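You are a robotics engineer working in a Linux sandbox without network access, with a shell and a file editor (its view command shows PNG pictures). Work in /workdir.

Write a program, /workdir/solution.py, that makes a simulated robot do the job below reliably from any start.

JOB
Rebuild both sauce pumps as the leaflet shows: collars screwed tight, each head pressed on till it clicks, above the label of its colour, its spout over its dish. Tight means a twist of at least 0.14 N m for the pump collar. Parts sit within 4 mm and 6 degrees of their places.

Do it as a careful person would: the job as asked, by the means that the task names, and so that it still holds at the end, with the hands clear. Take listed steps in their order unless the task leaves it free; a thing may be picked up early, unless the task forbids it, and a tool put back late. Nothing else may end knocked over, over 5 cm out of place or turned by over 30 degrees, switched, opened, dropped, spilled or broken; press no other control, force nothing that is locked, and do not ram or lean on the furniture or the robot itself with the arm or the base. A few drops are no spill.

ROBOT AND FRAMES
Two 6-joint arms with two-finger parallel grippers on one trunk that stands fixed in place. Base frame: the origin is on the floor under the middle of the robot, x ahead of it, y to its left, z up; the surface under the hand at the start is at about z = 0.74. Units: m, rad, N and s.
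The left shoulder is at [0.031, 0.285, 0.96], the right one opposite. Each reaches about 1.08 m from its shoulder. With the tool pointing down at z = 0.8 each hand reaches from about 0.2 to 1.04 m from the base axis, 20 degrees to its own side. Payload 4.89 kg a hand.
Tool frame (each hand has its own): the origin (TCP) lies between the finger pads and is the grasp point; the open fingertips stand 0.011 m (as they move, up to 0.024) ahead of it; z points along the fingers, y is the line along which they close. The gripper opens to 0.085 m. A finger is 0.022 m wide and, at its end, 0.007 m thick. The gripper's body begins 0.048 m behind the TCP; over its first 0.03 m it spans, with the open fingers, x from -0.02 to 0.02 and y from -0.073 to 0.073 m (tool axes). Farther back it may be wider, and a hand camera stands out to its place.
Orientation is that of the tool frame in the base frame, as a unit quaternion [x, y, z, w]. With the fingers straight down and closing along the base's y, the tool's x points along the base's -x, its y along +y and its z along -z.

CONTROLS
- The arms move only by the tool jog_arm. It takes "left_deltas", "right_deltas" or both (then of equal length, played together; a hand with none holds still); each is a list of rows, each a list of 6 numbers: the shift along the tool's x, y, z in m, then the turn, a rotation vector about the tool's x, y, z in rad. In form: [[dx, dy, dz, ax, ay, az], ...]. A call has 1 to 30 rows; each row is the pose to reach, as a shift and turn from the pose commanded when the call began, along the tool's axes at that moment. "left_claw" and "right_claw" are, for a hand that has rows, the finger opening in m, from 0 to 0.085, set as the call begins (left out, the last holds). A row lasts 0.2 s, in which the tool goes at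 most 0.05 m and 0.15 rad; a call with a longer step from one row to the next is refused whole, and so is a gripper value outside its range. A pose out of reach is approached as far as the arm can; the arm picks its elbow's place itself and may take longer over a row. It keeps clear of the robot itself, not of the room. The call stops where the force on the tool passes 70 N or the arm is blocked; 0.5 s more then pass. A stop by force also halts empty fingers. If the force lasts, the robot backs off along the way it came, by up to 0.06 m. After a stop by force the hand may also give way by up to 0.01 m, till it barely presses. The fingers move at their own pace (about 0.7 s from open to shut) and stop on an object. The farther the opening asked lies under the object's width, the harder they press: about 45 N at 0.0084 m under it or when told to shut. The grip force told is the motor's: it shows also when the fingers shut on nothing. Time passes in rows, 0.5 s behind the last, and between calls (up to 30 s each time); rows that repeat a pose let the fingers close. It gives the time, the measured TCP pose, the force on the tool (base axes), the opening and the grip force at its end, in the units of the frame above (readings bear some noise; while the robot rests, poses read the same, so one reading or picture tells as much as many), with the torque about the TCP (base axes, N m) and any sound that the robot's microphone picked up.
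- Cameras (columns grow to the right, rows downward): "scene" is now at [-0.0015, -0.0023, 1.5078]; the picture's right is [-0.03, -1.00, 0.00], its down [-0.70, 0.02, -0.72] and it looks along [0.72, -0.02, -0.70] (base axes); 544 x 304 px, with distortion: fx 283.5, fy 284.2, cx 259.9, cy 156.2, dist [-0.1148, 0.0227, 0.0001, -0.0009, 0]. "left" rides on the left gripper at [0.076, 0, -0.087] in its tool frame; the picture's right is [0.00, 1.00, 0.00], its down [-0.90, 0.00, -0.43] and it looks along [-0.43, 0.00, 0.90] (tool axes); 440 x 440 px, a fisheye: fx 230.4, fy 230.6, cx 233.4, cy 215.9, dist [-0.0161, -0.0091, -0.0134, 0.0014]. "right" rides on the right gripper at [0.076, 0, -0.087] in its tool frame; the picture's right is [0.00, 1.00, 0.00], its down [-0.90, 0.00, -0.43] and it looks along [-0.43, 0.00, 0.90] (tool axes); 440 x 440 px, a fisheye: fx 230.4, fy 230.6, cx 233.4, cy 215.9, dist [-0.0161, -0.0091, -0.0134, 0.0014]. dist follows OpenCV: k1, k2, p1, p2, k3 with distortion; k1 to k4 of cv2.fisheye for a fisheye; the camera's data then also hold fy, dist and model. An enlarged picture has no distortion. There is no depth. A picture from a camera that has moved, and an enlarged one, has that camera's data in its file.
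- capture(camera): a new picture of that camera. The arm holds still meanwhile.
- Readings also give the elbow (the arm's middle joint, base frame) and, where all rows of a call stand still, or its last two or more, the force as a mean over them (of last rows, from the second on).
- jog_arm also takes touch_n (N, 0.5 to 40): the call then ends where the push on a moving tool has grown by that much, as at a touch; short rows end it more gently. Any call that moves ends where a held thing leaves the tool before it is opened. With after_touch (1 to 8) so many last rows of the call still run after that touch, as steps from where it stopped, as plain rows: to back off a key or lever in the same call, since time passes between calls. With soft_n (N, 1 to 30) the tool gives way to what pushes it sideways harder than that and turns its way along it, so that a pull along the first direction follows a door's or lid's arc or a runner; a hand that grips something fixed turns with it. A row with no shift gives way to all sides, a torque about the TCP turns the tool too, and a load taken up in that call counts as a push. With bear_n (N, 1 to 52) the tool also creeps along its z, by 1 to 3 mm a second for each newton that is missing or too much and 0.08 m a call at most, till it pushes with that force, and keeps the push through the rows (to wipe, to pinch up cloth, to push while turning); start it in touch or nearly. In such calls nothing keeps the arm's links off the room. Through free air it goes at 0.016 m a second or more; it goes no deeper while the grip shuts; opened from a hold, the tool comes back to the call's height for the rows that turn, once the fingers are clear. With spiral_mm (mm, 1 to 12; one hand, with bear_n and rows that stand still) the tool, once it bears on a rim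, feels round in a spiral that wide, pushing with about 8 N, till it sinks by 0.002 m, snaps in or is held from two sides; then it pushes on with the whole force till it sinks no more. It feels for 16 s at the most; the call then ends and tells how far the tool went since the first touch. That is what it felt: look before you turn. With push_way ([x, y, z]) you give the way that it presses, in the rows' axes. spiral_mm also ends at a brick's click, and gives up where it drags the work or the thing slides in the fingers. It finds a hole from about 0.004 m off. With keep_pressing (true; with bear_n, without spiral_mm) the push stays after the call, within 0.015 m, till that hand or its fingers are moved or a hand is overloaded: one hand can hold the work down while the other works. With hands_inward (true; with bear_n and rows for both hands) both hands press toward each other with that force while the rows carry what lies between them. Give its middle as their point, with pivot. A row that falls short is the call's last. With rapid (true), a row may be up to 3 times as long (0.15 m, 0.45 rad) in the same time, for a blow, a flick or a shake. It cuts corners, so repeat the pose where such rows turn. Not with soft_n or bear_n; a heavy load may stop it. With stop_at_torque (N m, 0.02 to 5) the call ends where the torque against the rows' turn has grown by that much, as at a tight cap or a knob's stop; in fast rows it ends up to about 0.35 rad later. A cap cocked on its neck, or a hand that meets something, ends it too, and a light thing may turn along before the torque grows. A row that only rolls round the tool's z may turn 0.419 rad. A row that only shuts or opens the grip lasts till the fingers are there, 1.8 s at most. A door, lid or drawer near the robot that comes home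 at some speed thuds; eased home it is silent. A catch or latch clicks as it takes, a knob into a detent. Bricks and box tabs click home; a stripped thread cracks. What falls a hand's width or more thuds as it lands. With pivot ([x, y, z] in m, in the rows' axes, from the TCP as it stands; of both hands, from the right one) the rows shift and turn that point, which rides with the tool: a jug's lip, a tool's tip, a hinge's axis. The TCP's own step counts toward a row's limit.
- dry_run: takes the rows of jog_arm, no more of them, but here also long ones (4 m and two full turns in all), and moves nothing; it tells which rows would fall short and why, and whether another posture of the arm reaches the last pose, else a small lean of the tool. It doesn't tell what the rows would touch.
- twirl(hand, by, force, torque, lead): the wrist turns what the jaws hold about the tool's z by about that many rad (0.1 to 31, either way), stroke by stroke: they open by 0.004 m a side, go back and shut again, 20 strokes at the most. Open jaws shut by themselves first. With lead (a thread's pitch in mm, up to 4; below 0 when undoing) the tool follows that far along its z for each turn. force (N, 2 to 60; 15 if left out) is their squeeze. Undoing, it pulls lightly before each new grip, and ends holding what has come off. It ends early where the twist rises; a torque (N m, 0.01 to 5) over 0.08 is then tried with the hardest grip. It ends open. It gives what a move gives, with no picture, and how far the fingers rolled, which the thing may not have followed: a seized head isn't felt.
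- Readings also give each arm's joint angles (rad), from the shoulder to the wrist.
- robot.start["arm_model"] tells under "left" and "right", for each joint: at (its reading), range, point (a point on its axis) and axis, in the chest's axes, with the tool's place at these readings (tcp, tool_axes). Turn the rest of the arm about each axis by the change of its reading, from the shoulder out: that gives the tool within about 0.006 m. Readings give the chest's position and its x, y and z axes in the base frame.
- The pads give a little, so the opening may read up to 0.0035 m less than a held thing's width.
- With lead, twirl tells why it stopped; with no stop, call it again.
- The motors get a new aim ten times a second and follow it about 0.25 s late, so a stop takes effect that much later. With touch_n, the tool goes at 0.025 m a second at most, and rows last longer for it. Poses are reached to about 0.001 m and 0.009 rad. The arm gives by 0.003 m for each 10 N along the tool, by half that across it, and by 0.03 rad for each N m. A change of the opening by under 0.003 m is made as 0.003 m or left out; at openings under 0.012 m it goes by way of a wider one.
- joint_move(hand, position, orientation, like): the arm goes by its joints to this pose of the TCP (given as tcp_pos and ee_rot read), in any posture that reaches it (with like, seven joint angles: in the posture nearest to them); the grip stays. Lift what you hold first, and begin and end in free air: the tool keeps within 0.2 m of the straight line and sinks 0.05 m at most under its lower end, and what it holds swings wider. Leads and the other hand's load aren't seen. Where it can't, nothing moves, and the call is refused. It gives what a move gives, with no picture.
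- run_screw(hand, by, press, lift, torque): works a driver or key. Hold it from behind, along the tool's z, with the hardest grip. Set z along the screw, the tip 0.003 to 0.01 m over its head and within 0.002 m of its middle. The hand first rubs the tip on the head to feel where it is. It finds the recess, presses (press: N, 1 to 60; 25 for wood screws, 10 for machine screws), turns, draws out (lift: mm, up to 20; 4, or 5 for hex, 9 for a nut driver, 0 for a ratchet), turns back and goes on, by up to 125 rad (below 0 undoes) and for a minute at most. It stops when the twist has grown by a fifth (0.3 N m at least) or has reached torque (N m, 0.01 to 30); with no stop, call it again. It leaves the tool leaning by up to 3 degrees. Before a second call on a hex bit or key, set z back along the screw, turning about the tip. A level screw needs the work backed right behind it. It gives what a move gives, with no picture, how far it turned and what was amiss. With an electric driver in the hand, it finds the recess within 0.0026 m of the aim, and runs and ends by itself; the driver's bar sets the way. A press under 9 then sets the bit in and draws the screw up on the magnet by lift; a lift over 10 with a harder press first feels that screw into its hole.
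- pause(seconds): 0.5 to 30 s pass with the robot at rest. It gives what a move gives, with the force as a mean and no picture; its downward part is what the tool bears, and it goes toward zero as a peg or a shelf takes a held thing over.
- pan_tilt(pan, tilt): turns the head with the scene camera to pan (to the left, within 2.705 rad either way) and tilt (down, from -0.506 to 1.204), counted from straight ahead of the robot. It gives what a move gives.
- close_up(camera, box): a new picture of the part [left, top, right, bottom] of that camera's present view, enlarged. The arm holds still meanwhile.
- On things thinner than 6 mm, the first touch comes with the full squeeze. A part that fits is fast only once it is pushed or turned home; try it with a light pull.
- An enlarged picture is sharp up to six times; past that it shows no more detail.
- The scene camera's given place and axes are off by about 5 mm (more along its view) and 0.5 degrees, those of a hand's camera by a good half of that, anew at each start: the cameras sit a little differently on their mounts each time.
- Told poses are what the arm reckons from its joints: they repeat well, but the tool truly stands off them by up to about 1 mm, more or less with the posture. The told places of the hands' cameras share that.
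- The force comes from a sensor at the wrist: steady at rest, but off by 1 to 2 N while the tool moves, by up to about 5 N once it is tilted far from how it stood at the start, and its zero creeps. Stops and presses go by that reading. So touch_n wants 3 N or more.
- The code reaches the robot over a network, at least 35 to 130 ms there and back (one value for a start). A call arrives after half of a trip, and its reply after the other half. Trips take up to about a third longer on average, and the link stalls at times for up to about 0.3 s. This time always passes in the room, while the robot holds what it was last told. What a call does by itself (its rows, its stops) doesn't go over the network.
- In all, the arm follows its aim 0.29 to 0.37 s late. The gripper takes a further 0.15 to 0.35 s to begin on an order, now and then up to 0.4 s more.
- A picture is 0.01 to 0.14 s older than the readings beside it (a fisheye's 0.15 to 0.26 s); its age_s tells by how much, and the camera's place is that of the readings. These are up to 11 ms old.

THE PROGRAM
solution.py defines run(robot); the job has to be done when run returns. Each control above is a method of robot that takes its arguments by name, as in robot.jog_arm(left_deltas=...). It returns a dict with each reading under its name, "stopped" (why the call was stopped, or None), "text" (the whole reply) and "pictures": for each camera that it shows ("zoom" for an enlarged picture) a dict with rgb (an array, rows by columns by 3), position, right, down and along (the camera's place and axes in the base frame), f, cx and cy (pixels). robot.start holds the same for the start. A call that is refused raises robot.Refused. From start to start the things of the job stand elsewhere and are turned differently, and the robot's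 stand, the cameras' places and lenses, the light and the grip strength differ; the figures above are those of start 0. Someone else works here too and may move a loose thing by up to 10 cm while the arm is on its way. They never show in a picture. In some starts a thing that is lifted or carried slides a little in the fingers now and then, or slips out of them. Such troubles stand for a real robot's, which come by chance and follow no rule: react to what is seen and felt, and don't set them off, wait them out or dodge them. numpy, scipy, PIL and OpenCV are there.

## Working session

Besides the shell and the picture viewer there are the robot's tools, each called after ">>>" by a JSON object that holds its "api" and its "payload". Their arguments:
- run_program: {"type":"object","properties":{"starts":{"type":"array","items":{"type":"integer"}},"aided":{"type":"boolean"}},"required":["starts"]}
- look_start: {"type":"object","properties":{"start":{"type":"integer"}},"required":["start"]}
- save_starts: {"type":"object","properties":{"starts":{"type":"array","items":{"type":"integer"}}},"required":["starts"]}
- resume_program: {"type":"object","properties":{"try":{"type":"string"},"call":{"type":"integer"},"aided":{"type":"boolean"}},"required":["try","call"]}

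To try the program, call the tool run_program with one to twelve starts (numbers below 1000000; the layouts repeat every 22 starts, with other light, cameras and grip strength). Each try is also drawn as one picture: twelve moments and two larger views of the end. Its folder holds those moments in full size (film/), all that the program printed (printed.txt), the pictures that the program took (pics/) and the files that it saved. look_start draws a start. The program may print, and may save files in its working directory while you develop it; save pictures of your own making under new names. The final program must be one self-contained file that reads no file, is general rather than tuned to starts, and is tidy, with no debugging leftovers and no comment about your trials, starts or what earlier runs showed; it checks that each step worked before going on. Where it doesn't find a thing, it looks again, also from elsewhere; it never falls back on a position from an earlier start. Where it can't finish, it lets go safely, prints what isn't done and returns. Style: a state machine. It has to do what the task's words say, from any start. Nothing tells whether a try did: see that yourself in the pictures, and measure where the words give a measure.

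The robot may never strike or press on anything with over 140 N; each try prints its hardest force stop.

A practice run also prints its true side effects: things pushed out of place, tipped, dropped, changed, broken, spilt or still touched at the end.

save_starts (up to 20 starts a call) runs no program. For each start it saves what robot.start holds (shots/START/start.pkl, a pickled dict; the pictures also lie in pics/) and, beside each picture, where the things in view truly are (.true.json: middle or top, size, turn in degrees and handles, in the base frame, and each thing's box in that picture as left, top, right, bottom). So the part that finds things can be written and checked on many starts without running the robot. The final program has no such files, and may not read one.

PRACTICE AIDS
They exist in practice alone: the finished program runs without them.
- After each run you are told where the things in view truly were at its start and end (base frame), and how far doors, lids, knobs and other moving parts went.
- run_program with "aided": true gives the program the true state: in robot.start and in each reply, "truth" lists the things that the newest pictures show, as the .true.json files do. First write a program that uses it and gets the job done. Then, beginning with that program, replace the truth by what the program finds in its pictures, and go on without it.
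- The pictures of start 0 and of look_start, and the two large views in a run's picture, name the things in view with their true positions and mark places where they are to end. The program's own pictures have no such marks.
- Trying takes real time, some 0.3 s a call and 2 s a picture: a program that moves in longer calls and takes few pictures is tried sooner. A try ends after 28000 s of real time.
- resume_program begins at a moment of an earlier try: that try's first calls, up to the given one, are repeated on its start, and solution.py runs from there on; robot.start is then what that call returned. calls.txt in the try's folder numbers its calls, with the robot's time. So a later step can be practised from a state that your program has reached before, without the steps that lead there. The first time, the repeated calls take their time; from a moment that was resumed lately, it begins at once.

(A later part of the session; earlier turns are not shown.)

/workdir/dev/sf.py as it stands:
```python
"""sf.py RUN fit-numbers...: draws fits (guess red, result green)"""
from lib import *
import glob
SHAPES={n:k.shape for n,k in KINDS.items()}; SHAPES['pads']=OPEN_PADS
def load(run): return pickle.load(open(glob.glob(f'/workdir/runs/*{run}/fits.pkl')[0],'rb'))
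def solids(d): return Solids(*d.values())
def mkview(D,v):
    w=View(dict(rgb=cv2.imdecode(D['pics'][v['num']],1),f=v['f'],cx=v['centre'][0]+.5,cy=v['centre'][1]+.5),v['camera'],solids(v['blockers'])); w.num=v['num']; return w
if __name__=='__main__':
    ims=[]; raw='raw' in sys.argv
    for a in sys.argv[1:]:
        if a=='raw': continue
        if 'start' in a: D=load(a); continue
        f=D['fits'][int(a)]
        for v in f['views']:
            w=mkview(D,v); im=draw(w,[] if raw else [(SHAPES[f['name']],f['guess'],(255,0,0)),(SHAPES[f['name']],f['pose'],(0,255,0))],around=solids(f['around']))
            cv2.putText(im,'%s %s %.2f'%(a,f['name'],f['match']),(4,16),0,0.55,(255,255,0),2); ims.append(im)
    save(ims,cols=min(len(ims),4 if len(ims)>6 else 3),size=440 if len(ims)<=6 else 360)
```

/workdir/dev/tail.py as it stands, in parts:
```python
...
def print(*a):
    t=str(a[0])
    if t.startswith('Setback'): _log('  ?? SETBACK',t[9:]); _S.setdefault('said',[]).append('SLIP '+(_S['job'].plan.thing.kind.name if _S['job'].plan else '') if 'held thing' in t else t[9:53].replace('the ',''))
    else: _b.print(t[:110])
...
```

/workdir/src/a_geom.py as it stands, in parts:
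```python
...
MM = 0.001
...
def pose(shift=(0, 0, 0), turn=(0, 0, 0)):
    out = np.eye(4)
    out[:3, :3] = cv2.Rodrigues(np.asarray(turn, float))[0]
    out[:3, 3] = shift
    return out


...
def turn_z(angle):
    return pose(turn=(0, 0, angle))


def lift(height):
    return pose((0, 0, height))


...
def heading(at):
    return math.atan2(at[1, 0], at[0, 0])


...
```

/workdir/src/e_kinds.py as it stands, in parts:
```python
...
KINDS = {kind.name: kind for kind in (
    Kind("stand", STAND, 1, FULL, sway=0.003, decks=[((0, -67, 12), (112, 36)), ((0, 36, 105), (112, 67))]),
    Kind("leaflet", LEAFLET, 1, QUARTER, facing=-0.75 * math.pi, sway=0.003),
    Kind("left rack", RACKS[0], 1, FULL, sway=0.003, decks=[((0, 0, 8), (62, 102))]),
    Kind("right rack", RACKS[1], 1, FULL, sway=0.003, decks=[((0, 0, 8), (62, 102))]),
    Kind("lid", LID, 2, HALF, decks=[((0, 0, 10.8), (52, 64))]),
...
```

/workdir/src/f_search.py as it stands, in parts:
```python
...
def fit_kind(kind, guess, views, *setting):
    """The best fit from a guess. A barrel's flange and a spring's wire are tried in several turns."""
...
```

>>> {"api": "run_program", "payload": {"starts": [58,59,60,61,62,63,66,67], "aided": true}}

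```text
start 58: the program ran to its end; ended at 783 s after 355 calls; force stops 0; side effects: none; picture: runs/022_start58/film.png
truly, at the start (base frame, m): twin pump stand middle [0.9, -0.143, 0.792], turned 20.0 degrees; pump lid middle [0.826, 0.086, 0.753], turned -90.0 degrees; pump barrel middle [0.755, 0.299, 0.801], turned -164.0 degrees; valve ball middle [0.682, 0.066, 0.748], turned -39.0 degrees; pump spring middle [0.639, 0.121, 0.765], turned -11.0 degrees; pump piston middle [0.604, 0.214, 0.784], turned -179.0 degrees; drip dish middle [0.65, -0.075, 0.748], turned -138.0 degrees; pump lid middle [0.838, -0.366, 0.753], turned -76.0 degrees; pump barrel middle [1.04, -0.476, 0.801], turned -93.0 degrees; pump spring middle [0.717, -0.271, 0.765], turned -114.0 degrees; pump piston middle [1.031, -0.414, 0.785], turned -117.0 degrees; drip dish middle [0.694, -0.198, 0.748], turned -170.0 degrees; pump collar middle [0.687, 0.307, 0.748], turned 37.0 degrees; cream pump head middle [0.953, 0.308, 0.763], turned 125.0 degrees; pump collar middle [0.64, -0.37, 0.748], turned 45.0 degrees; red pump head middle [0.629, -0.581, 0.763], turned 7.0 degrees
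truly, at the end (base frame, m): twin pump stand middle [0.828, -0.164, 0.792], turned 19.0 degrees; pump lid middle [0.869, -0.111, 0.851], turned -162.0 degrees; pump barrel middle [0.763, -0.148, 0.822], turned 105.0 degrees; valve ball middle [0.869, -0.111, 0.775], turned -71.0 degrees; pump spring middle [0.762, -0.149, 0.81], turned -81.0 degrees; pump piston middle [0.763, -0.148, 0.879], turned -175.0 degrees; drip dish middle [0.902, -0.208, 0.76], turned -58.0 degrees; pump lid middle [0.763, -0.148, 0.851], turned -162.0 degrees; pump barrel middle [0.869, -0.111, 0.822], turned -165.0 degrees; pump spring middle [0.869, -0.11, 0.81], turned -71.0 degrees; pump piston middle [0.869, -0.11, 0.879], turned -98.0 degrees; drip dish middle [0.798, -0.244, 0.76], turned 104.0 degrees; pump collar middle [0.869, -0.111, 0.879], turned -173.0 degrees; cream pump head middle [0.777, -0.188, 0.933], turned 20.0 degrees; pump collar middle [0.763, -0.148, 0.879], turned -165.0 degrees; red pump head middle [0.883, -0.15, 0.933], turned 20.0 degrees
Both pumps are rebuilt.

sim 783 s, real 869 s, 355 calls, 113 pics

start 59: the program ran to its end; ended at 884 s after 376 calls; force stops 0; side effects: none; picture: runs/022_start59/film.png
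truly, at the start (base frame, m): twin pump stand middle [0.867, 0.005, 0.792], turned -9.0 degrees; pump lid middle [0.895, 0.529, 0.753], turned -40.0 degrees; pump barrel middle [0.964, 0.196, 0.801], turned -58.0 degrees; pump spring middle [0.972, 0.25, 0.765], turned 159.0 degrees; pump piston middle [0.845, 0.162, 0.784], turned 16.0 degrees; drip dish middle [0.638, 0.125, 0.748], turned 45.0 degrees; pump lid middle [0.802, -0.211, 0.753], turned -96.0 degrees; pump barrel middle [0.804, -0.35, 0.809], turned -56.0 degrees; valve ball middle [0.622, -0.262, 0.748], turned 24.0 degrees; pump spring middle [0.648, -0.399, 0.751], turned 89.0 degrees; pump piston middle [1.06, -0.231, 0.784], turned -81.0 degrees; drip dish middle [0.684, -0.235, 0.748], turned 17.0 degrees; pump collar middle [0.751, 0.476, 0.748], turned 92.0 degrees; cream pump head middle [0.777, 0.303, 0.771], turned 34.0 degrees; pump collar middle [0.627, 0.021, 0.748], turned -112.0 degrees; red pump head middle [0.674, -0.119, 0.763], turned 175.0 degrees
truly, at the end (base frame, m): twin pump stand middle [0.785, 0.035, 0.792], turned -9.0 degrees; pump lid middle [0.846, 0.062, 0.851], turned 170.0 degrees; pump barrel middle [0.845, 0.062, 0.822], turned -103.0 degrees; pump spring middle [0.737, 0.08, 0.81], turned 132.0 degrees; pump piston middle [0.736, 0.08, 0.879], turned 107.0 degrees; drip dish middle [0.829, -0.04, 0.76], turned 156.0 degrees; pump lid middle [0.736, 0.08, 0.851], turned 170.0 degrees; pump barrel middle [0.736, 0.08, 0.822], turned -13.0 degrees; valve ball middle [0.845, 0.062, 0.775], turned 49.0 degrees; pump spring middle [0.845, 0.063, 0.81], turned -90.0 degrees; pump piston middle [0.845, 0.063, 0.879], turned -64.0 degrees; drip dish middle [0.719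, -0.02, 0.76], turned -82.0 degrees; pump collar middle [0.736, 0.08, 0.879], turned -118.0 degrees; cream pump head middle [0.729, 0.039, 0.933], turned -9.0 degrees; pump collar middle [0.845, 0.062, 0.879], turned 84.0 degrees; red pump head middle [0.838, 0.021, 0.933], turned -9.0 degrees
Both pumps are rebuilt.

sim 884 s, real 917 s, 376 calls, 117 pics

start 60: the program ran to its end; ended at 1079 s after 537 calls; force stops 0; side effects: none; picture: runs/022_start60/film.png
truly, at the start (base frame, m): twin pump stand middle [0.916, -0.083, 0.792], turned 171.0 degrees; pump lid middle [0.902, 0.115, 0.753], turned -92.0 degrees; pump barrel middle [0.676, 0.17, 0.801], turned -35.0 degrees; valve ball middle [0.688, 0.295, 0.748], turned 87.0 degrees; pump spring middle [0.771, 0.232, 0.773], turned 8.0 degrees; pump piston middle [0.827, 0.258, 0.792], turned 157.0 degrees; drip dish middle [0.732, -0.1, 0.748], turned 71.0 degrees; pump lid middle [0.934, -0.306, 0.753], turned 41.0 degrees; pump barrel middle [0.721, -0.427, 0.801], turned 145.0 degrees; valve ball middle [0.805, -0.233, 0.748], turned -87.0 degrees; pump spring middle [0.852, -0.593, 0.765], turned 177.0 degrees; pump piston middle [0.742, -0.585, 0.784], turned -35.0 degrees; drip dish middle [0.783, 0.1, 0.748], turned 35.0 degrees; pump collar middle [1.087, 0.212, 0.748], turned 104.0 degrees; cream pump head middle [0.722, 0.364, 0.763], turned -93.0 degrees; pump collar middle [0.688, -0.294, 0.748], turned -149.0 degrees
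truly, at the end (base frame, m): twin pump stand middle [0.782, -0.087, 0.792], turned 171.0 degrees; pump lid middle [0.721, -0.114, 0.851], turned 171.0 degrees; pump barrel middle [0.831, -0.131, 0.822], turned -9.0 degrees; valve ball middle [0.689, 0.292, 0.748], turned 86.0 degrees; pump spring middle [0.771, 0.232, 0.773], turned 8.0 degrees; pump piston middle [0.827, 0.258, 0.792], turned 157.0 degrees; drip dish middle [0.737, -0.013, 0.76], turned -134.0 degrees; pump lid middle [0.831, -0.132, 0.851], turned -9.0 degrees; pump barrel middle [0.722, -0.114, 0.837], turned -173.0 degrees; valve ball middle [0.805, -0.233, 0.748], turned -87.0 degrees; pump spring middle [0.852, -0.593, 0.765], turned 177.0 degrees; pump piston middle [0.742, -0.585, 0.784], turned -35.0 degrees; drip dish middle [0.847, -0.029, 0.76], turned 84.0 degrees; pump collar middle [1.087, 0.212, 0.748], turned 104.0 degrees; cream pump head middle [0.722, 0.364, 0.763], turned -93.0 degrees; pump collar middle [0.688, -0.294, 0.748], turned -149.0 degrees
Not done: ball of the left pump, ball of the right pump, spring of the left pump, spring of the right pump, pi
stand is not where it was.; barrel is not in fingers.; place for ball of right pump is  x15
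sim 1078 s, real 916 s, 537 calls, 186 pics

start 61: the program ran to its end; ended at 819 s after 367 calls; force stops 0; side effects: none; picture: runs/022_start61/film.png
truly, at the start (base frame, m): twin pump stand middle [0.852, -0.044, 0.792], turned -93.0 degrees; pump lid middle [0.998, 0.359, 0.753], turned 162.0 degrees; pump barrel middle [0.817, 0.191, 0.801], turned -62.0 degrees; valve ball middle [0.798, 0.4, 0.748], turned -135.0 degrees; pump spring middle [0.829, 0.247, 0.773], turned -65.0 degrees; pump piston middle [0.901, 0.173, 0.784], turned 163.0 degrees; drip dish middle [0.677, -0.021, 0.748], turned -128.0 degrees; pump lid middle [0.832, -0.259, 0.753], turned -90.0 degrees; pump barrel middle [0.962, -0.339, 0.801], turned -113.0 degrees; valve ball middle [0.654, -0.434, 0.748], turned -39.0 degrees; pump spring middle [0.82, -0.347, 0.773], turned -23.0 degrees; pump piston middle [0.68, -0.13, 0.785], turned -30.0 degrees; drip dish middle [0.664, 0.09, 0.748], turned -164.0 degrees; pump collar middle [0.691, 0.209, 0.748], turned -149.0 degrees; cream pump head middle [0.703, 0.35, 0.765], turned 23.0 degrees; pump collar middle [0.943, -0.256, 0.748], turned 135.0 degrees
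truly, at the end (base frame, m): twin pump stand middle [0.805, 0.027, 0.792], turned -94.0 degrees; pump lid middle [0.845, 0.08, 0.851], turned 85.0 degrees; pump barrel middle [0.845, 0.08, 0.822], turned -98.0 degrees; pump spring middle [0.846, 0.079, 0.81], turned -72.0 degrees; pump piston middle [0.837, -0.033, 0.879], turned -154.0 degrees; drip dish middle [0.736, -0.024, 0.76], turned -27.0 degrees; pump lid middle [0.837, -0.032, 0.851], turned -95.0 degrees; pump barrel middle [0.837, -0.033, 0.822], turned -98.0 degrees; valve ball middle [0.838, -0.033, 0.775], turned 12.0 degrees; pump spring middle [0.838, -0.033, 0.81], turned 60.0 degrees; pump piston middle [0.845, 0.079, 0.879], turned -34.0 degrees; drip dish middle [0.743, 0.087, 0.76], turned -17.0 degrees; pump collar middle [0.845, 0.08, 0.879], turned -7.0 degrees; cream pump head middle [0.803, 0.083, 0.933], turned -95.0 degrees; pump collar middle [0.837, -0.033, 0.879], turned -7.0 degrees; red pump head middle [0.795, -0.03, 0.933], turned -93.0 degrees
Both pumps are rebuilt.

sim 819 s, real 842 s, 367 calls, 113 pics

start 62: the program ran to its end; ended at 885 s after 398 calls; force stops 0; side effects: none; picture: runs/022_start62/film.png
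truly, at the start (base frame, m): twin pump stand middle [0.891, 0.036, 0.792], turned -173.0 degrees; pump lid middle [0.816, 0.265, 0.753], turned -10.0 degrees; pump barrel middle [0.801, 0.51, 0.801], turned 4.0 degrees; valve ball middle [0.634, 0.402, 0.748], turned -141.0 degrees; pump spring middle [0.752, 0.406, 0.773], turned -2.0 degrees; pump piston middle [0.96, 0.466, 0.784], turned -40.0 degrees; drip dish middle [0.679, 0.098, 0.748], turned -71.0 degrees; pump lid middle [0.89, -0.163, 0.753], turned -91.0 degrees; pump barrel middle [0.685, -0.12, 0.801], turned 48.0 degrees; pump spring middle [0.648, -0.337, 0.765], turned 29.0 degrees; pump piston middle [1.065, -0.354, 0.785], turned -152.0 degrees; drip dish middle [0.611, -0.007, 0.748], turned 15.0 degrees; pump collar middle [0.647, 0.235, 0.748], turned 120.0 degrees; cream pump head middle [0.728, 0.521, 0.763], turned -179.0 degrees; pump collar middle [0.699, -0.203, 0.748], turned 71.0 degrees; red pump head middle [0.702, -0.418, 0.763], turned -65.0 degrees
truly, at the end (base frame, m): twin pump stand middle [0.777, 0.058, 0.792], turned -174.0 degrees; pump lid middle [0.836, 0.028, 0.851], turned 5.0 degrees; pump barrel middle [0.835, 0.028, 0.822], turned -88.0 degrees; pump spring middle [0.836, 0.028, 0.81], turned -34.0 degrees; pump piston middle [0.836, 0.028, 0.879], turned -69.0 degrees; drip dish middle [0.715, 0.118, 0.76], turned 24.0 degrees; pump lid middle [0.725, 0.017, 0.851], turned -175.0 degrees; pump barrel middle [0.724, 0.017, 0.822], turned -88.0 degrees; pump spring middle [0.724, 0.017, 0.81], turned 46.0 degrees; pump piston middle [0.724, 0.017, 0.879], turned -134.0 degrees; drip dish middle [0.825, 0.131, 0.76], turned -69.0 degrees; pump collar middle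 [0.724, 0.017, 0.879], turned -106.0 degrees; cream pump head middle [0.831, 0.07, 0.933], turned -174.0 degrees; pump collar middle [0.835, 0.028, 0.879], turned -137.0 degrees; red pump head middle [0.72, 0.059, 0.933], turned -175.0 degrees
Both pumps are rebuilt.
stand is not where it was.
sim 885 s, real 893 s, 398 calls, 132 pics

start 63: the program ran to its end; ended at 880 s after 401 calls; force stops 0; side effects: none; picture: runs/022_start63/film.png
truly, at the start (base frame, m): twin pump stand middle [0.886, -0.023, 0.792], turned -155.0 degrees; pump lid middle [0.915, 0.212, 0.753], turned -95.0 degrees; pump barrel middle [0.821, 0.481, 0.801], turned -1.0 degrees; valve ball middle [0.663, 0.346, 0.748], turned 9.0 degrees; pump spring middle [0.69, 0.184, 0.765], turned -95.0 degrees; pump piston middle [0.617, 0.252, 0.784], turned 51.0 degrees; drip dish middle [0.674, -0.043, 0.748], turned -28.0 degrees; pump lid middle [0.816, -0.239, 0.753], turned -93.0 degrees; pump barrel middle [0.658, -0.463, 0.801], turned -30.0 degrees; valve ball middle [0.976, -0.375, 0.748], turned -162.0 degrees; pump spring middle [0.879, -0.434, 0.765], turned -72.0 degrees; pump piston middle [0.966, -0.459, 0.785], turned -145.0 degrees; drip dish middle [0.661, -0.374, 0.748], turned 105.0 degrees; pump collar middle [0.757, 0.183, 0.748], turned -44.0 degrees; cream pump head middle [0.963, 0.323, 0.763], turned 77.0 degrees; pump collar middle [0.67, 0.097, 0.748], turned -103.0 degrees
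truly, at the end (base frame, m): twin pump stand middle [0.771, -0.029, 0.792], turned -154.0 degrees; pump lid middle [0.737, -0.086, 0.851], turned -155.0 degrees; pump barrel middle [0.737, -0.086, 0.822], turned -68.0 degrees; valve ball middle [0.737, -0.086, 0.775], turned 2.0 degrees; pump spring middle [0.839, -0.038, 0.81], turned -126.0 degrees; pump piston middle [0.737, -0.086, 0.879], turned 14.0 degrees; drip dish middle [0.692, 0.007, 0.76], turned 87.0 degrees; pump lid middle [0.838, -0.037, 0.851], turned -155.0 degrees; pump barrel middle [0.838, -0.037, 0.822], turned -67.0 degrees; valve ball middle [0.839, -0.037, 0.775], turned -152.0 degrees; pump spring middle [0.736, -0.086, 0.81], turned -38.0 degrees; pump piston middle [0.839, -0.037, 0.879], turned -136.0 degrees; drip dish middle [0.793, 0.055, 0.76], turned -169.0 degrees; pump collar middle [0.838, -0.037, 0.879], turned 68.0 degrees; cream pump head middle [0.82, 0.001, 0.933], turned -154.0 degrees; pump collar middle [0.737, -0.086, 0.879], turned 54.0 degrees
Both pumps are rebuilt.
dish is not where it was.
sim 880 s, real 908 s, 401 calls, 133 pics

start 66: the program ran to its end; ended at 871 s after 375 calls; force stops 0; side effects: none; picture: runs/022_start66/film.png
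truly, at the start (base frame, m): twin pump stand middle [0.827, -0.039, 0.792], turned 85.0 degrees; pump lid middle [0.972, 0.196, 0.753], turned 162.0 degrees; pump barrel middle [0.826, 0.341, 0.809], turned 117.0 degrees; valve ball middle [0.957, 0.394, 0.748], turned -33.0 degrees; pump spring middle [0.617, 0.144, 0.765], turned -178.0 degrees; pump piston middle [0.886, 0.43, 0.784], turned 105.0 degrees; drip dish middle [0.695, 0.213, 0.748], turned -59.0 degrees; pump lid middle [0.942, -0.292, 0.753], turned 76.0 degrees; pump barrel middle [0.725, -0.225, 0.801], turned 87.0 degrees; valve ball middle [0.653, -0.18, 0.748], turned 65.0 degrees; pump spring middle [0.783, -0.544, 0.765], turned -2.0 degrees; pump piston middle [0.967, -0.455, 0.785], turned -1.0 degrees; drip dish middle [0.645, -0.418, 0.748], turned 5.0 degrees; pump collar middle [0.667, -0.047, 0.748], turned -62.0 degrees; cream pump head middle [0.715, 0.412, 0.763], turned -94.0 degrees; pump collar middle [0.807, -0.252, 0.748], turned 35.0 degrees
truly, at the end (base frame, m): twin pump stand middle [0.789, -0.021, 0.792], turned 84.0 degrees; pump lid middle [0.758, 0.038, 0.851], turned 83.0 degrees; pump barrel middle [0.758, 0.037, 0.822], turned 80.0 degrees; pump spring middle [0.758, 0.037, 0.81], turned 147.0 degrees; pump piston middle [0.747, -0.073, 0.879], turned 77.0 degrees; drip dish middle [0.86, 0.028, 0.76], turned -110.0 degrees; pump lid middle [0.747, -0.073, 0.851], turned 83.0 degrees; pump barrel middle [0.747, -0.073, 0.822], turned 80.0 degrees; valve ball middle [0.747, -0.073, 0.775], turned 76.0 degrees; pump spring middle [0.747, -0.073, 0.81], turned 86.0 degrees; pump piston middle [0.758, 0.037, 0.879], turned 19.0 degrees; drip dish middle [0.848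, -0.083, 0.76], turned -136.0 degrees; pump collar middle [0.758, 0.037, 0.879], turned -102.0 degrees; cream pump head middle [0.788, -0.076, 0.933], turned 85.0 degrees; pump collar middle [0.747, -0.073, 0.879], turned -65.0 degrees; red pump head middle [0.8, 0.034, 0.932], turned 86.0 degrees
Both pumps are rebuilt.

sim 871 s, real 904 s, 375 calls, 113 pics

start 67: the program ran to its end; ended at 829 s after 356 calls; force stops 0; side effects: none; picture: runs/022_start67/film.png
truly, at the start (base frame, m): twin pump stand middle [0.802, -0.141, 0.792], turned -85.0 degrees; pump lid middle [0.864, 0.089, 0.753], turned 79.0 degrees; pump barrel middle [0.997, 0.254, 0.801], turned 33.0 degrees; pump spring middle [0.741, 0.199, 0.773], turned -4.0 degrees; pump piston middle [0.635, 0.171, 0.784], turned -14.0 degrees; drip dish middle [0.632, -0.178, 0.748], turned -28.0 degrees; pump lid middle [0.897, -0.375, 0.753], turned 24.0 degrees; pump barrel middle [1.027, -0.426, 0.801], turned -20.0 degrees; valve ball middle [0.793, -0.335, 0.748], turned -150.0 degrees; pump spring middle [0.843, -0.58, 0.765], turned 130.0 degrees; pump piston middle [0.706, -0.582, 0.785], turned 141.0 degrees; drip dish middle [0.629, 0.018, 0.748], turned -167.0 degrees; pump collar middle [0.88, 0.344, 0.748], turned 131.0 degrees; cream pump head middle [0.725, 0.347, 0.763], turned -154.0 degrees; pump collar middle [0.712, -0.342, 0.748], turned -177.0 degrees; red pump head middle [0.627, -0.37, 0.763], turned 172.0 degrees
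truly, at the end (base frame, m): twin pump stand middle [0.802, -0.141, 0.792], turned -85.0 degrees; pump lid middle [0.843, -0.194, 0.851], turned -86.0 degrees; pump barrel middle [0.843, -0.195, 0.822], turned 1.0 degrees; pump spring middle [0.833, -0.082, 0.81], turned 40.0 degrees; pump piston middle [0.843, -0.194, 0.879], turned -12.0 degrees; drip dish middle [0.741, -0.202, 0.76], turned -38.0 degrees; pump lid middle [0.834, -0.082, 0.851], turned 94.0 degrees; pump barrel middle [0.834, -0.082, 0.822], turned 1.0 degrees; valve ball middle [0.843, -0.194, 0.775], turned -150.0 degrees; pump spring middle [0.843, -0.194, 0.81], turned 80.0 degrees; pump piston middle [0.834, -0.082, 0.879], turned 157.0 degrees; drip dish middle [0.732, -0.091, 0.76], turned 47.0 degrees; pump collar middle [0.834, -0.082, 0.879], turned -79.0 degrees; cream pump head middle [0.792, -0.086, 0.933], turned -85.0 degrees; pump collar middle [0.843, -0.195, 0.879], turned -26.0 degrees; red pump head middle [0.801, -0.198, 0.933], turned -85.0 degrees
Both pumps are rebuilt.
collar is not where it was.
sim 829 s, real 876 s, 356 calls, 112 pics
```

```bash
cd /workdir && grep -h PROBE runs/022_*/log.txt | cut -c1-130; n=$(grep -n "not in the fingers')" runs/022_start60/log.txt | head -1 | cut -d: -f1); sed -n "$((n-32)),$((n+42))p" runs/022_start60/log.txt | cut -c1-175
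```

```text
  PROBE 0.008:0.02 0.022:0.01 0.031:0.00 0.045:0.03 0.053:0.02 0.065:0.20 0.071:0.37
  PROBE 0.006:0.01 0.020:0.03 0.032:0.09 0.037:0.21 0.045:0.47
  PROBE 0.009:0.01 0.023:0.02 0.032:0.02 0.041:0.26 0.045:0.45
  PROBE 0.008:0.00 0.020:0.00 0.026:0.12 0.034:0.34
  PROBE 0.008:0.01 0.016:0.02 0.034:0.01 0.044:0.01 0.052:0.15 0.060:0.37
  PROBE 0.007:0.03 0.016:0.02 0.036:0.03 0.044:0.02 0.058:0.05 0.064:0.16 0.071:0.30
  PROBE 0.008:0.01 0.026:0.02 0.036:0.00 0.050:0.00 0.054:0.06 0.064:0.31
  PROBE 0.008:0.01 0.026:0.01 0.035:0.02 0.049:0.02 0.057:0.02 0.065:0.29
  PROBE 0.010:0.00 0.026:0.00 0.032:0.01 0.052:0.02 0.056:0.12 0.066:0.35
  PROBE 0.008:0.00 0.017:0.00 0.032:0.00 0.040:0.00 0.052:0.11 0.057:0.23 0.063:0.47
  PROBE 0.015:0.01 0.023:0.00 0.037:0.02 0.042:0.18 0.048:0.39
  PROBE 0.007:0.02 0.022:0.02 0.031:0.02 0.042:0.05 0.049:0.22 0.055:0.40
  PROBE 0.006:0.01 0.014:0.01 0.034:0.01 0.040:0.03 0.048:0.20 0.053:0.40
  PROBE 0.007:0.01 0.024:0.01 0.030:0.02 0.044:0.01 0.053:0.01 0.061:0.17 0.072:0.25 0.081:0.27 0.090:0.60
      #190 310s jog_a r n4  [831.3 -131.9 933.0] F [0.3 0.4 0.1] T [-0.06 0.03 0.01] w42.5/0  
INSPECT 310s (real 262) 
    fit58 barrel [191] m0.52 n88 d [-0.5 -0.7 0.1] [-0.2 0.1 0.5] at [830.4 -132.5 22.1] err[-0.5 -1.3 1.1] yaw 81.0/-9.0 tilt 0.2/0
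    fit59 barrel [191] m0.44 n89 d [0.3 -0.6 0.1] [-0.1 -0.3 -6.9] at [831.1 -132.4 22.1] err[-0.2 -1.3 1.1] yaw 85.1/-9.0 tilt 0.3/0
    fit60 barrel [191] m0.40 n89 d [-0.5 -0.5 0.1] [-0.1 0.2 5.0] at [830.3 -132.3 22.1] err[-0.6 -1.2 1.1] yaw 74.1/-9.0 tilt 0.2/0
CHOOSE 310s (real 263) 
APPROACH 310s (real 263) barrel right pitch 0 at [721 -427 740] -> barrel of the right pump [720 -115 761] cost 0.07
      #192 313s jog_a r n10  [721.1 -427.3 911.8] F [0.6 0.2 0.1] T [-0.03 0.07 0.02] w42.5/0  
    fit61 barrel [193] m0.56 n126 d [-0.3 -0.3 0.3] [-0.0 0.0 0.1] at [720.7 -427.6 0.7] err[-0.2 -0.5 0.7] yaw 54.9/145.0 tilt 0.1/0
    fit62 barrel [193] m0.51 n130 d [-0.4 -0.4 0.4] [-0.0 -0.0 -8.1] at [720.7 -427.7 0.8] err[-0.3 -0.6 0.8] yaw 58.2/145.0 tilt 0.1/0
    fit63 barrel [193] m0.57 n126 d [-0.4 -0.3 0.2] [-0.0 0.0 11.4] at [720.7 -427.6 0.6] err[-0.2 -0.5 0.6] yaw 54.7/145.0 tilt 0.1/0
GRIP 313s (real 265) 
      #194 316s jog_a r n9 {'touch_n': 6.0} [721.5 -427.2 862.6] F [1.1 0.3 0.8] T [-0.03 0.16 0.02] w42.5/0  
      #195 318s jog_a r n1 {'right_claw': 0.019999999999999997} [721.5 -427.2 862.8] F [1.1 0.3 0.8] T [-0.06 0.13 0.02] w29.5/44  
      #196 319s jog_a r n3  [721.4 -427.3 897.2] F [-0.4 0.3 0.1] T [-0.05 -0.07 0.01] w29.5/44  
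CARRY 319s (real 268) 
      #197 327s jog_a r n24  [749.5 -56.0 1039.3] F [0.2 0.0 -1.1] T [-0.01 0.03 0.01] w29.5/44  
    fit64 lid [198] m0.51 n144 d [-0.3 -0.3 0.1] [-0.0 -0.0 -0.1] at [720.3 -114.7 98.1] err[-0.7 -0.7 0.1] yaw -9.3/171.0 tilt 0.0/0
AIM 327s (real 276) 
      #199 328s jog_a r n4  [719.7 -114.4 998.5] F [-0.1 0.4 -0.5] T [-0.06 -0.02 0.01] w29.5/44  
    fit65 barrel [200] m0.56 n99 d [0.3 0.0 0.4] [-0.3 -0.2 -0.1] at [718.9 -114.5 136.5] err[-0.6 -0.7 0.5] yaw 81.1/171.0 tilt 0.4/1
    fit66 barrel [200] m0.52 n99 d [0.3 0.0 0.4] [-0.3 -0.2 -0.1] at [719.0 -114.6 136.6] err[-0.6 -0.7 0.6] yaw 92.5/171.0 tilt 0.4/1
    fit67 barrel [200] m0.49 n98 d [0.3 0.0 0.4] [-0.3 -0.2 0.2] at [719.0 -114.6 136.6] err[-0.6 -0.7 0.6] yaw 69.3/171.0 tilt 0.4/1
    fit68 barrel [200] m0.56 n99 d [0.3 0.0 0.4] [-0.3 -0.3 -0.1] at [719.0 -114.4 136.6] err[-0.6 -0.7 0.6] yaw 81.1/171.0 tilt 0.5/1
    fit69 barrel [200] m0.52 n99 d [0.3 0.0 0.3] [-0.3 -0.3 -0.2] at [719.0 -114.4 136.6] err[-0.6 -0.7 0.6] yaw 92.7/171.0 tilt 0.5/1
    fit70 barrel [200] m0.50 n98 d [0.3 0.0 0.3] [-0.3 -0.3 0.1] at [719.0 -114.4 136.6] err[-0.6 -0.7 0.6] yaw 69.4/171.0 tilt 0.5/1
    fit71 barrel [200] m0.57 n99 d [0.3 0.0 0.4] [-0.3 -0.3 -0.1] at [719.0 -114.4 136.6] err[-0.6 -0.7 0.6] yaw 81.1/171.0 tilt 0.5/1
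    fit72 barrel [200] m0.52 n99 d [0.3 0.0 0.3] [-0.3 -0.3 -0.2] at [719.0 -114.4 136.6] err[-0.6 -0.7 0.6] yaw 92.7/171.0 tilt 0.5/1
    fit73 barrel [200] m0.50 n98 d [0.3 0.0 0.3] [-0.3 -0.3 0.1] at [719.0 -114.4 136.6] err[-0.6 -0.7 0.6] yaw 69.5/171.0 tilt 0.5/1
    fit74 lid [198, 200] m0.50 n201 d [0.2 -0.0 0.1] [-0.0 -0.0 -0.1] at [720.5 -114.7 98.1] err[-0.5 -0.7 0.1] yaw -9.4/171.0 tilt 0.0/0
INSERT 328s (real 278) 
      #201 332s jog_a r n15 {'touch_n': 6.0} [721.2 -114.4 933.1] F [0.6 0.0 -0.2] T [-0.01 0.07 0.02] w19.5/0 stopped in row 9 (right hand): the held thing left the tool; 
  !! TROUBLE Trouble('the barrel is not in the fingers')
  ?? SETBACK the barrel is not in the fingers.
RECOVER 332s (real 281) barrel right pitch 0 at [721 -428 741] -> barrel of the right pump [720 -115 761] cost 0.07
      #202 334s pause r n0 {'seconds': 1.0} [721.1 -114.4 933.1] F [0.7 -0.2 0.2] T [0.01 0.10 0.03] w19.5/0  
RELEASE 334s (real 282) 
      #203 336s jog_a r n1 {'right_claw': 0.041999999999999996} [721.1 -114.4 933.1] F [0.5 -0.4 -0.1] T [0.05 0.05 0.02] w42.5/0  
      #204 337s jog_a r n4  [720.9 -114.2 983.5] F [0.5 0.6 1.0] T [-0.10 0.07 0.01] w42.5/0  
INSPECT 337s (real 283) 
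    fit75 barrel [205] m0.24 n99 d [0.4 4.4 2.1] [-0.6 0.1 2.2] at [721.8 -110.9 23.1] err[0.8 4.1 -12.9] yaw 82.8/-173.0 tilt 0.9/0
    fit76 barrel [205] m0.25 n95 d [-1.3 3.2 0.7] [-0.4 0.5 5.2] at [720.1 -112.1 21.7] err[-0.6 2.7 -14.3] yaw 97.2/-173.0 tilt 0.8/0
    fit77 barrel [205] m0.20 n98 d [1.2 5.1 1.7] [-0.4 -0.2 1.4] at [722.6 -110.2 22.7] err[1.2 4.5 -13.3] yaw 70.5/-173.0 tilt 0.7/0
CHOOSE 337s (real 284) 
APPROACH 337s (real 287) ball left pitch 0 at [688 291 740] -> ball of the right pump [720 -115 767] cost 0.90
      #206 342s jog_a l n1 {'left_claw': 0.028} [449.1 619.8 1119.8] F [0.3 -0.2 -0.2] T [0.04 0.04 0.01] w28.5/0  
      #207 346s jog_a r n16  [449.9 -619.6 1119.3] F [-0.2 0.8 0.0] T [-0.12 -0.01 0.01] w42.5/0  
      #208 349s jog_a l n14  [688.0 291.0 816.8] F [-0.3 0.1 -0.3] T [-0.01 -0.03 -0.02] w28.5/0  
    fit78 ball [209] m0.36 n68 d [-0.0 3.4 -1.8] [0.0 0.0 0.0] at [687.7 294.7 -1.5] err[-0.3 -0.3 -1.5] yaw 0.0/87.0 tilt 0.0/0
GRIP 349s (real 293) 
      #210 353s jog_a l n9 {'touch_n': 6.0} [687.2 295.3 765.6] F [0.0 -0.1 -0.3] T [0.04 0.01 -0.01] w28.5/0  
      #211 355s jog_a l n1 {'left_claw': 0.006} [687.3 295.3 765.7] F [0.0 -0.4 -0.1] T [0.06 0.00 -0.01] w16.0/38  
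      #212 356s jog_a l n4  [721.6 295.1 800.5] F [-0.5 -0.5 -0.3] T [0.07 -0.08 -0.02] w16.0/38  
CARRY 356s (real 296) 
      #213 366s jog_a l n28  [748.9 -145.2 931.9] F [0.0 -0.5 0.4] T [0.07 0.01 0.00] w16.0/38  
    fit79 barrel [214] m0.20 n92 d [-2.8 -2.3 0.1] [-0.0 -0.0 0.1] at [723.4 -113.0 21.1] err[2.4 0.9 -14.9] yaw 97.3/-173.0 tilt 0.0/0
      #215 368s jog_a l n3  [720.7 -144.7 961.5] F [-0.1 -0.5 -0.3] T [0.09 -0.05 -0.03] w16.0/38  
    fit80 barrel [214, 216] m0.19 n180 d [-3.6 -2.3 0.1] [0.0 0.0 0.1] at [723.5 -113.9 21.1] err[2.5 0.1 -14.9] yaw 97.3/-173.0 tilt 0.0/0
      #217 369s jog_a l n3  [750.1 -114.3 961.7] F [-0.2 -0.6 -0.2] T [0.10 -0.04 0.00] w16.0/38  
    fit81 barrel [214, 216, 218] m0.19 n267 d [-4.3 -2.3 -0.0] [-0.0 0.0 0.0] at [723.5 -114.5 21.0] err[2.5 -0.5 -15.0] yaw 97.2/-173.0 tilt 0.0/0
  !! TROUBLE Trouble('the place for the ball of the right pump is not to be seen')
  ?? SETBACK the place for the ball of the right pump is not to be seen.
RECOVER 369s (real 310) ball left pitch 0 at [688 295 739] -> ball of the right pump [720 -115 767] cost 0.90
      #219 371s pause r n0 {'seconds': 1.0} [449.9 -619.7 1119.5] F [1.2 0.9 0.5] T [-0.14 0.17 0.02] w42.5/0  
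CARRY 371s (real 311) 
AIM 371s (real 311) 
      #220 380s jog_a l n30  [686.8 295.6 804.7] F [-0.2 -0.7 -0.5] T [0.10 -0.06 -0.01] w16.0/38  
      #221 382s jog_a l n3  [688.3 294.1 787.8] F [-0.1 0.0 0.0] T [0.01 0.00 -0.01] w16.0/38  
    fit82 ball [222] m0.66 n49 d [-0.7 -0.0 -0.5] [0.0 -0.0 -0.0] at [688.8 293.9 21.6] err[0.8 -1.1 -0.4] yaw 0.1/87.0 tilt 0.2/2
    fit83 ball [222] m0.66 n49 d [-0.9 -0.0 -0.3] [0.0 -0.1 0.0] at [689.0 293.9 21.4] err[1.0 -1.1 -0.6] yaw 0.1/87.0 tilt 0.3/2
    fit84 ball [222] m0.22 n49 d [-10.3 0.0 -7.0] [-0.0 -1.7 -0.0] at [698.7 294.0 28.1] err[10.4 -1.0 6.1] yaw 0.1/87.0 tilt 1.9/2
INSERT 382s (real 320) 
      #223 384s jog_a l n6 {'touch_n': 6.0} [686.9 295.0 765.5] F [-0.2 -0.6 0.1] T [0.07 -0.05 -0.01] w16.0/38 stopped in row 6 (left hand): the force on the tool changed  
RELEASE 384s (real 322) 
      #224 385s jog_a l n1 {'left_claw': 0.028} [686.9 295.0 765.5] F [-0.1 -0.5 -0.3] T [0.06 -0.03 -0.01] w27.5/0  
```

```bash
cd /workdir && for r in 60 62; do n=$(grep -n "stand is not where it was')" runs/022_start$r/log.txt | head -1 | cut -d: -f1); sed -n "$((n-9)),$((n+7))p" runs/022_start$r/log.txt | grep -v "#" | cut -c1-165; echo; done; cd dev && OMP_NUM_THREADS=1 python3 sf.py 022_start60 76 79 raw && cat > ride.py <<'E'
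from sf import *
D=load('022_start60')
for n in (75,58):
    f=D['fits'][n]; V=[mkview(D,v) for v in f['views']]; k=KINDS['barrel']
    for h in (0,15):
        for a in (0,.52,-.52):
            g=lift(h*MM)@f['guess']@turn_z(a); F=fit_kind(k,g,V,f['play'],f['pivot'],solids(f['around']),f['reach'])
            print(n,h,a,'m%.2f s%.2f'%(F.match,F.score),(F.pose[:3,3]*1000).round(1),round(math.degrees(heading(F.pose))))
E
OMP_NUM_THREADS=1 python3 ride.py
```

```text
    fit9 stand [51] m0.04 n187 d [0.8 -3.8 -0.2] [-0.0 -0.0 0.5] at [917.4 -88.2 0.5] err[54.4 -1.2 1.0] yaw 170.9/171.0 tilt 0.0/0
    fit10 stand [51, 53] m0.04 n425 d [-5.6 -2.9 -0.5] [0.0 -0.0 0.4] at [911.0 -87.3 0.2] err[48.0 -0.3 0.7] yaw 170.9/171.0 tilt 0.0/0
    fit11 stand [53] m0.05 n236 d [-5.1 -3.3 -0.5] [-0.0 -0.0 0.2] at [911.5 -87.6 0.2] err[48.4 -0.6 0.7] yaw 170.7/171.0 tilt 0.0/0
    fit12 stand [51, 53, 55] m0.03 n686 d [-5.3 -3.2 -0.4] [-0.0 -0.0 0.4] at [911.3 -87.5 0.4] err[48.3 -0.5 0.9] yaw 170.8/171.0 tilt 0.0/0
    fit13 stand [55] m0.06 n264 d [7.4 -5.4 0.7] [0.0 0.0 0.4] at [924.0 -89.8 1.4] err[61.0 -2.8 1.9] yaw 170.9/171.0 tilt 0.0/0
  !! TROUBLE Trouble('the stand is not where it was')
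  ?? SETBACK the stand is not where it was.
RECOVER 73s (real 81) stand right pitch 0 at [917 -84 741] -> None [787 -84 741] cost 0.52
SURVEY 76s (real 82) 
  found: red head [728 -321 763] 0.60 FALSE | true: 
CHOOSE 96s (real 107) 

    fit9 stand [50] m0.12 n183 d [5.8 -4.4 -0.3] [0.0 0.0 -0.9] at [898.5 31.9 0.7] err[91.5 9.9 1.2] yaw -174.3/-175.0 tilt 0.0/0
    fit10 stand [50, 52] m0.13 n428 d [6.0 -3.7 0.2] [0.0 0.0 -1.2] at [898.7 32.7 1.2] err[91.7 10.6 1.7] yaw -174.5/-175.0 tilt 0.1/0
    fit11 stand [52] m0.14 n248 d [6.1 -3.6 0.3] [0.0 0.0 -1.2] at [898.8 32.8 1.3] err[91.8 10.7 1.8] yaw -174.5/-175.0 tilt 0.0/0
    fit12 stand [50, 52, 54] m0.13 n691 d [6.0 -3.5 0.2] [0.0 0.0 -1.1] at [898.7 32.8 1.2] err[91.7 10.7 1.7] yaw -174.4/-175.0 tilt 0.1/0
    fit13 stand [54] m0.14 n264 d [6.1 -3.6 -0.2] [0.0 0.0 -1.2] at [898.8 32.7 0.7] err[91.8 10.7 1.2] yaw -174.5/-175.0 tilt 0.1/0
  !! TROUBLE Trouble('the stand is not where it was')
  ?? SETBACK the stand is not where it was.
RECOVER 64s (real 73) stand left pitch 0 at [893 36 741] -> None [763 36 741] cost 0.48
SURVEY 67s (real 74) 
  found:  | true: 
CHOOSE 88s (real 102) 

75 0 0 m0.25 s0.30 [ 720.1 -112.1  761.7] 97
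75 0 0.52 m0.21 s0.23 [ 722.4 -110.9  763.2] 111
75 0 -0.52 m0.19 s0.23 [ 722.3 -110.6  763.1] 63
75 15 0 m0.51 s0.53 [ 720.9 -114.7  776.6] 97
75 15 0.52 m0.50 s0.52 [ 720.9 -114.8  776.6] 97
75 15 -0.52 m0.33 s0.38 [ 721.2 -115.6  776.8] 61
58 0 0 m0.52 s0.53 [ 830.4 -132.5  762.1] 81
58 0 0.52 m0.39 s0.43 [ 830.7 -132.5  762.1] 109
58 0 -0.52 m0.38 s0.44 [ 830.5 -132.5  762.1] 61
58 15 0 m0.19 s0.29 [ 831.9 -137.   775.3] 81
58 15 0.52 m0.18 s0.20 [ 830.1 -138.5  776.7] 109
58 15 -0.52 m0.21 s0.25 [ 830.2 -138.2  775.2] 65
```

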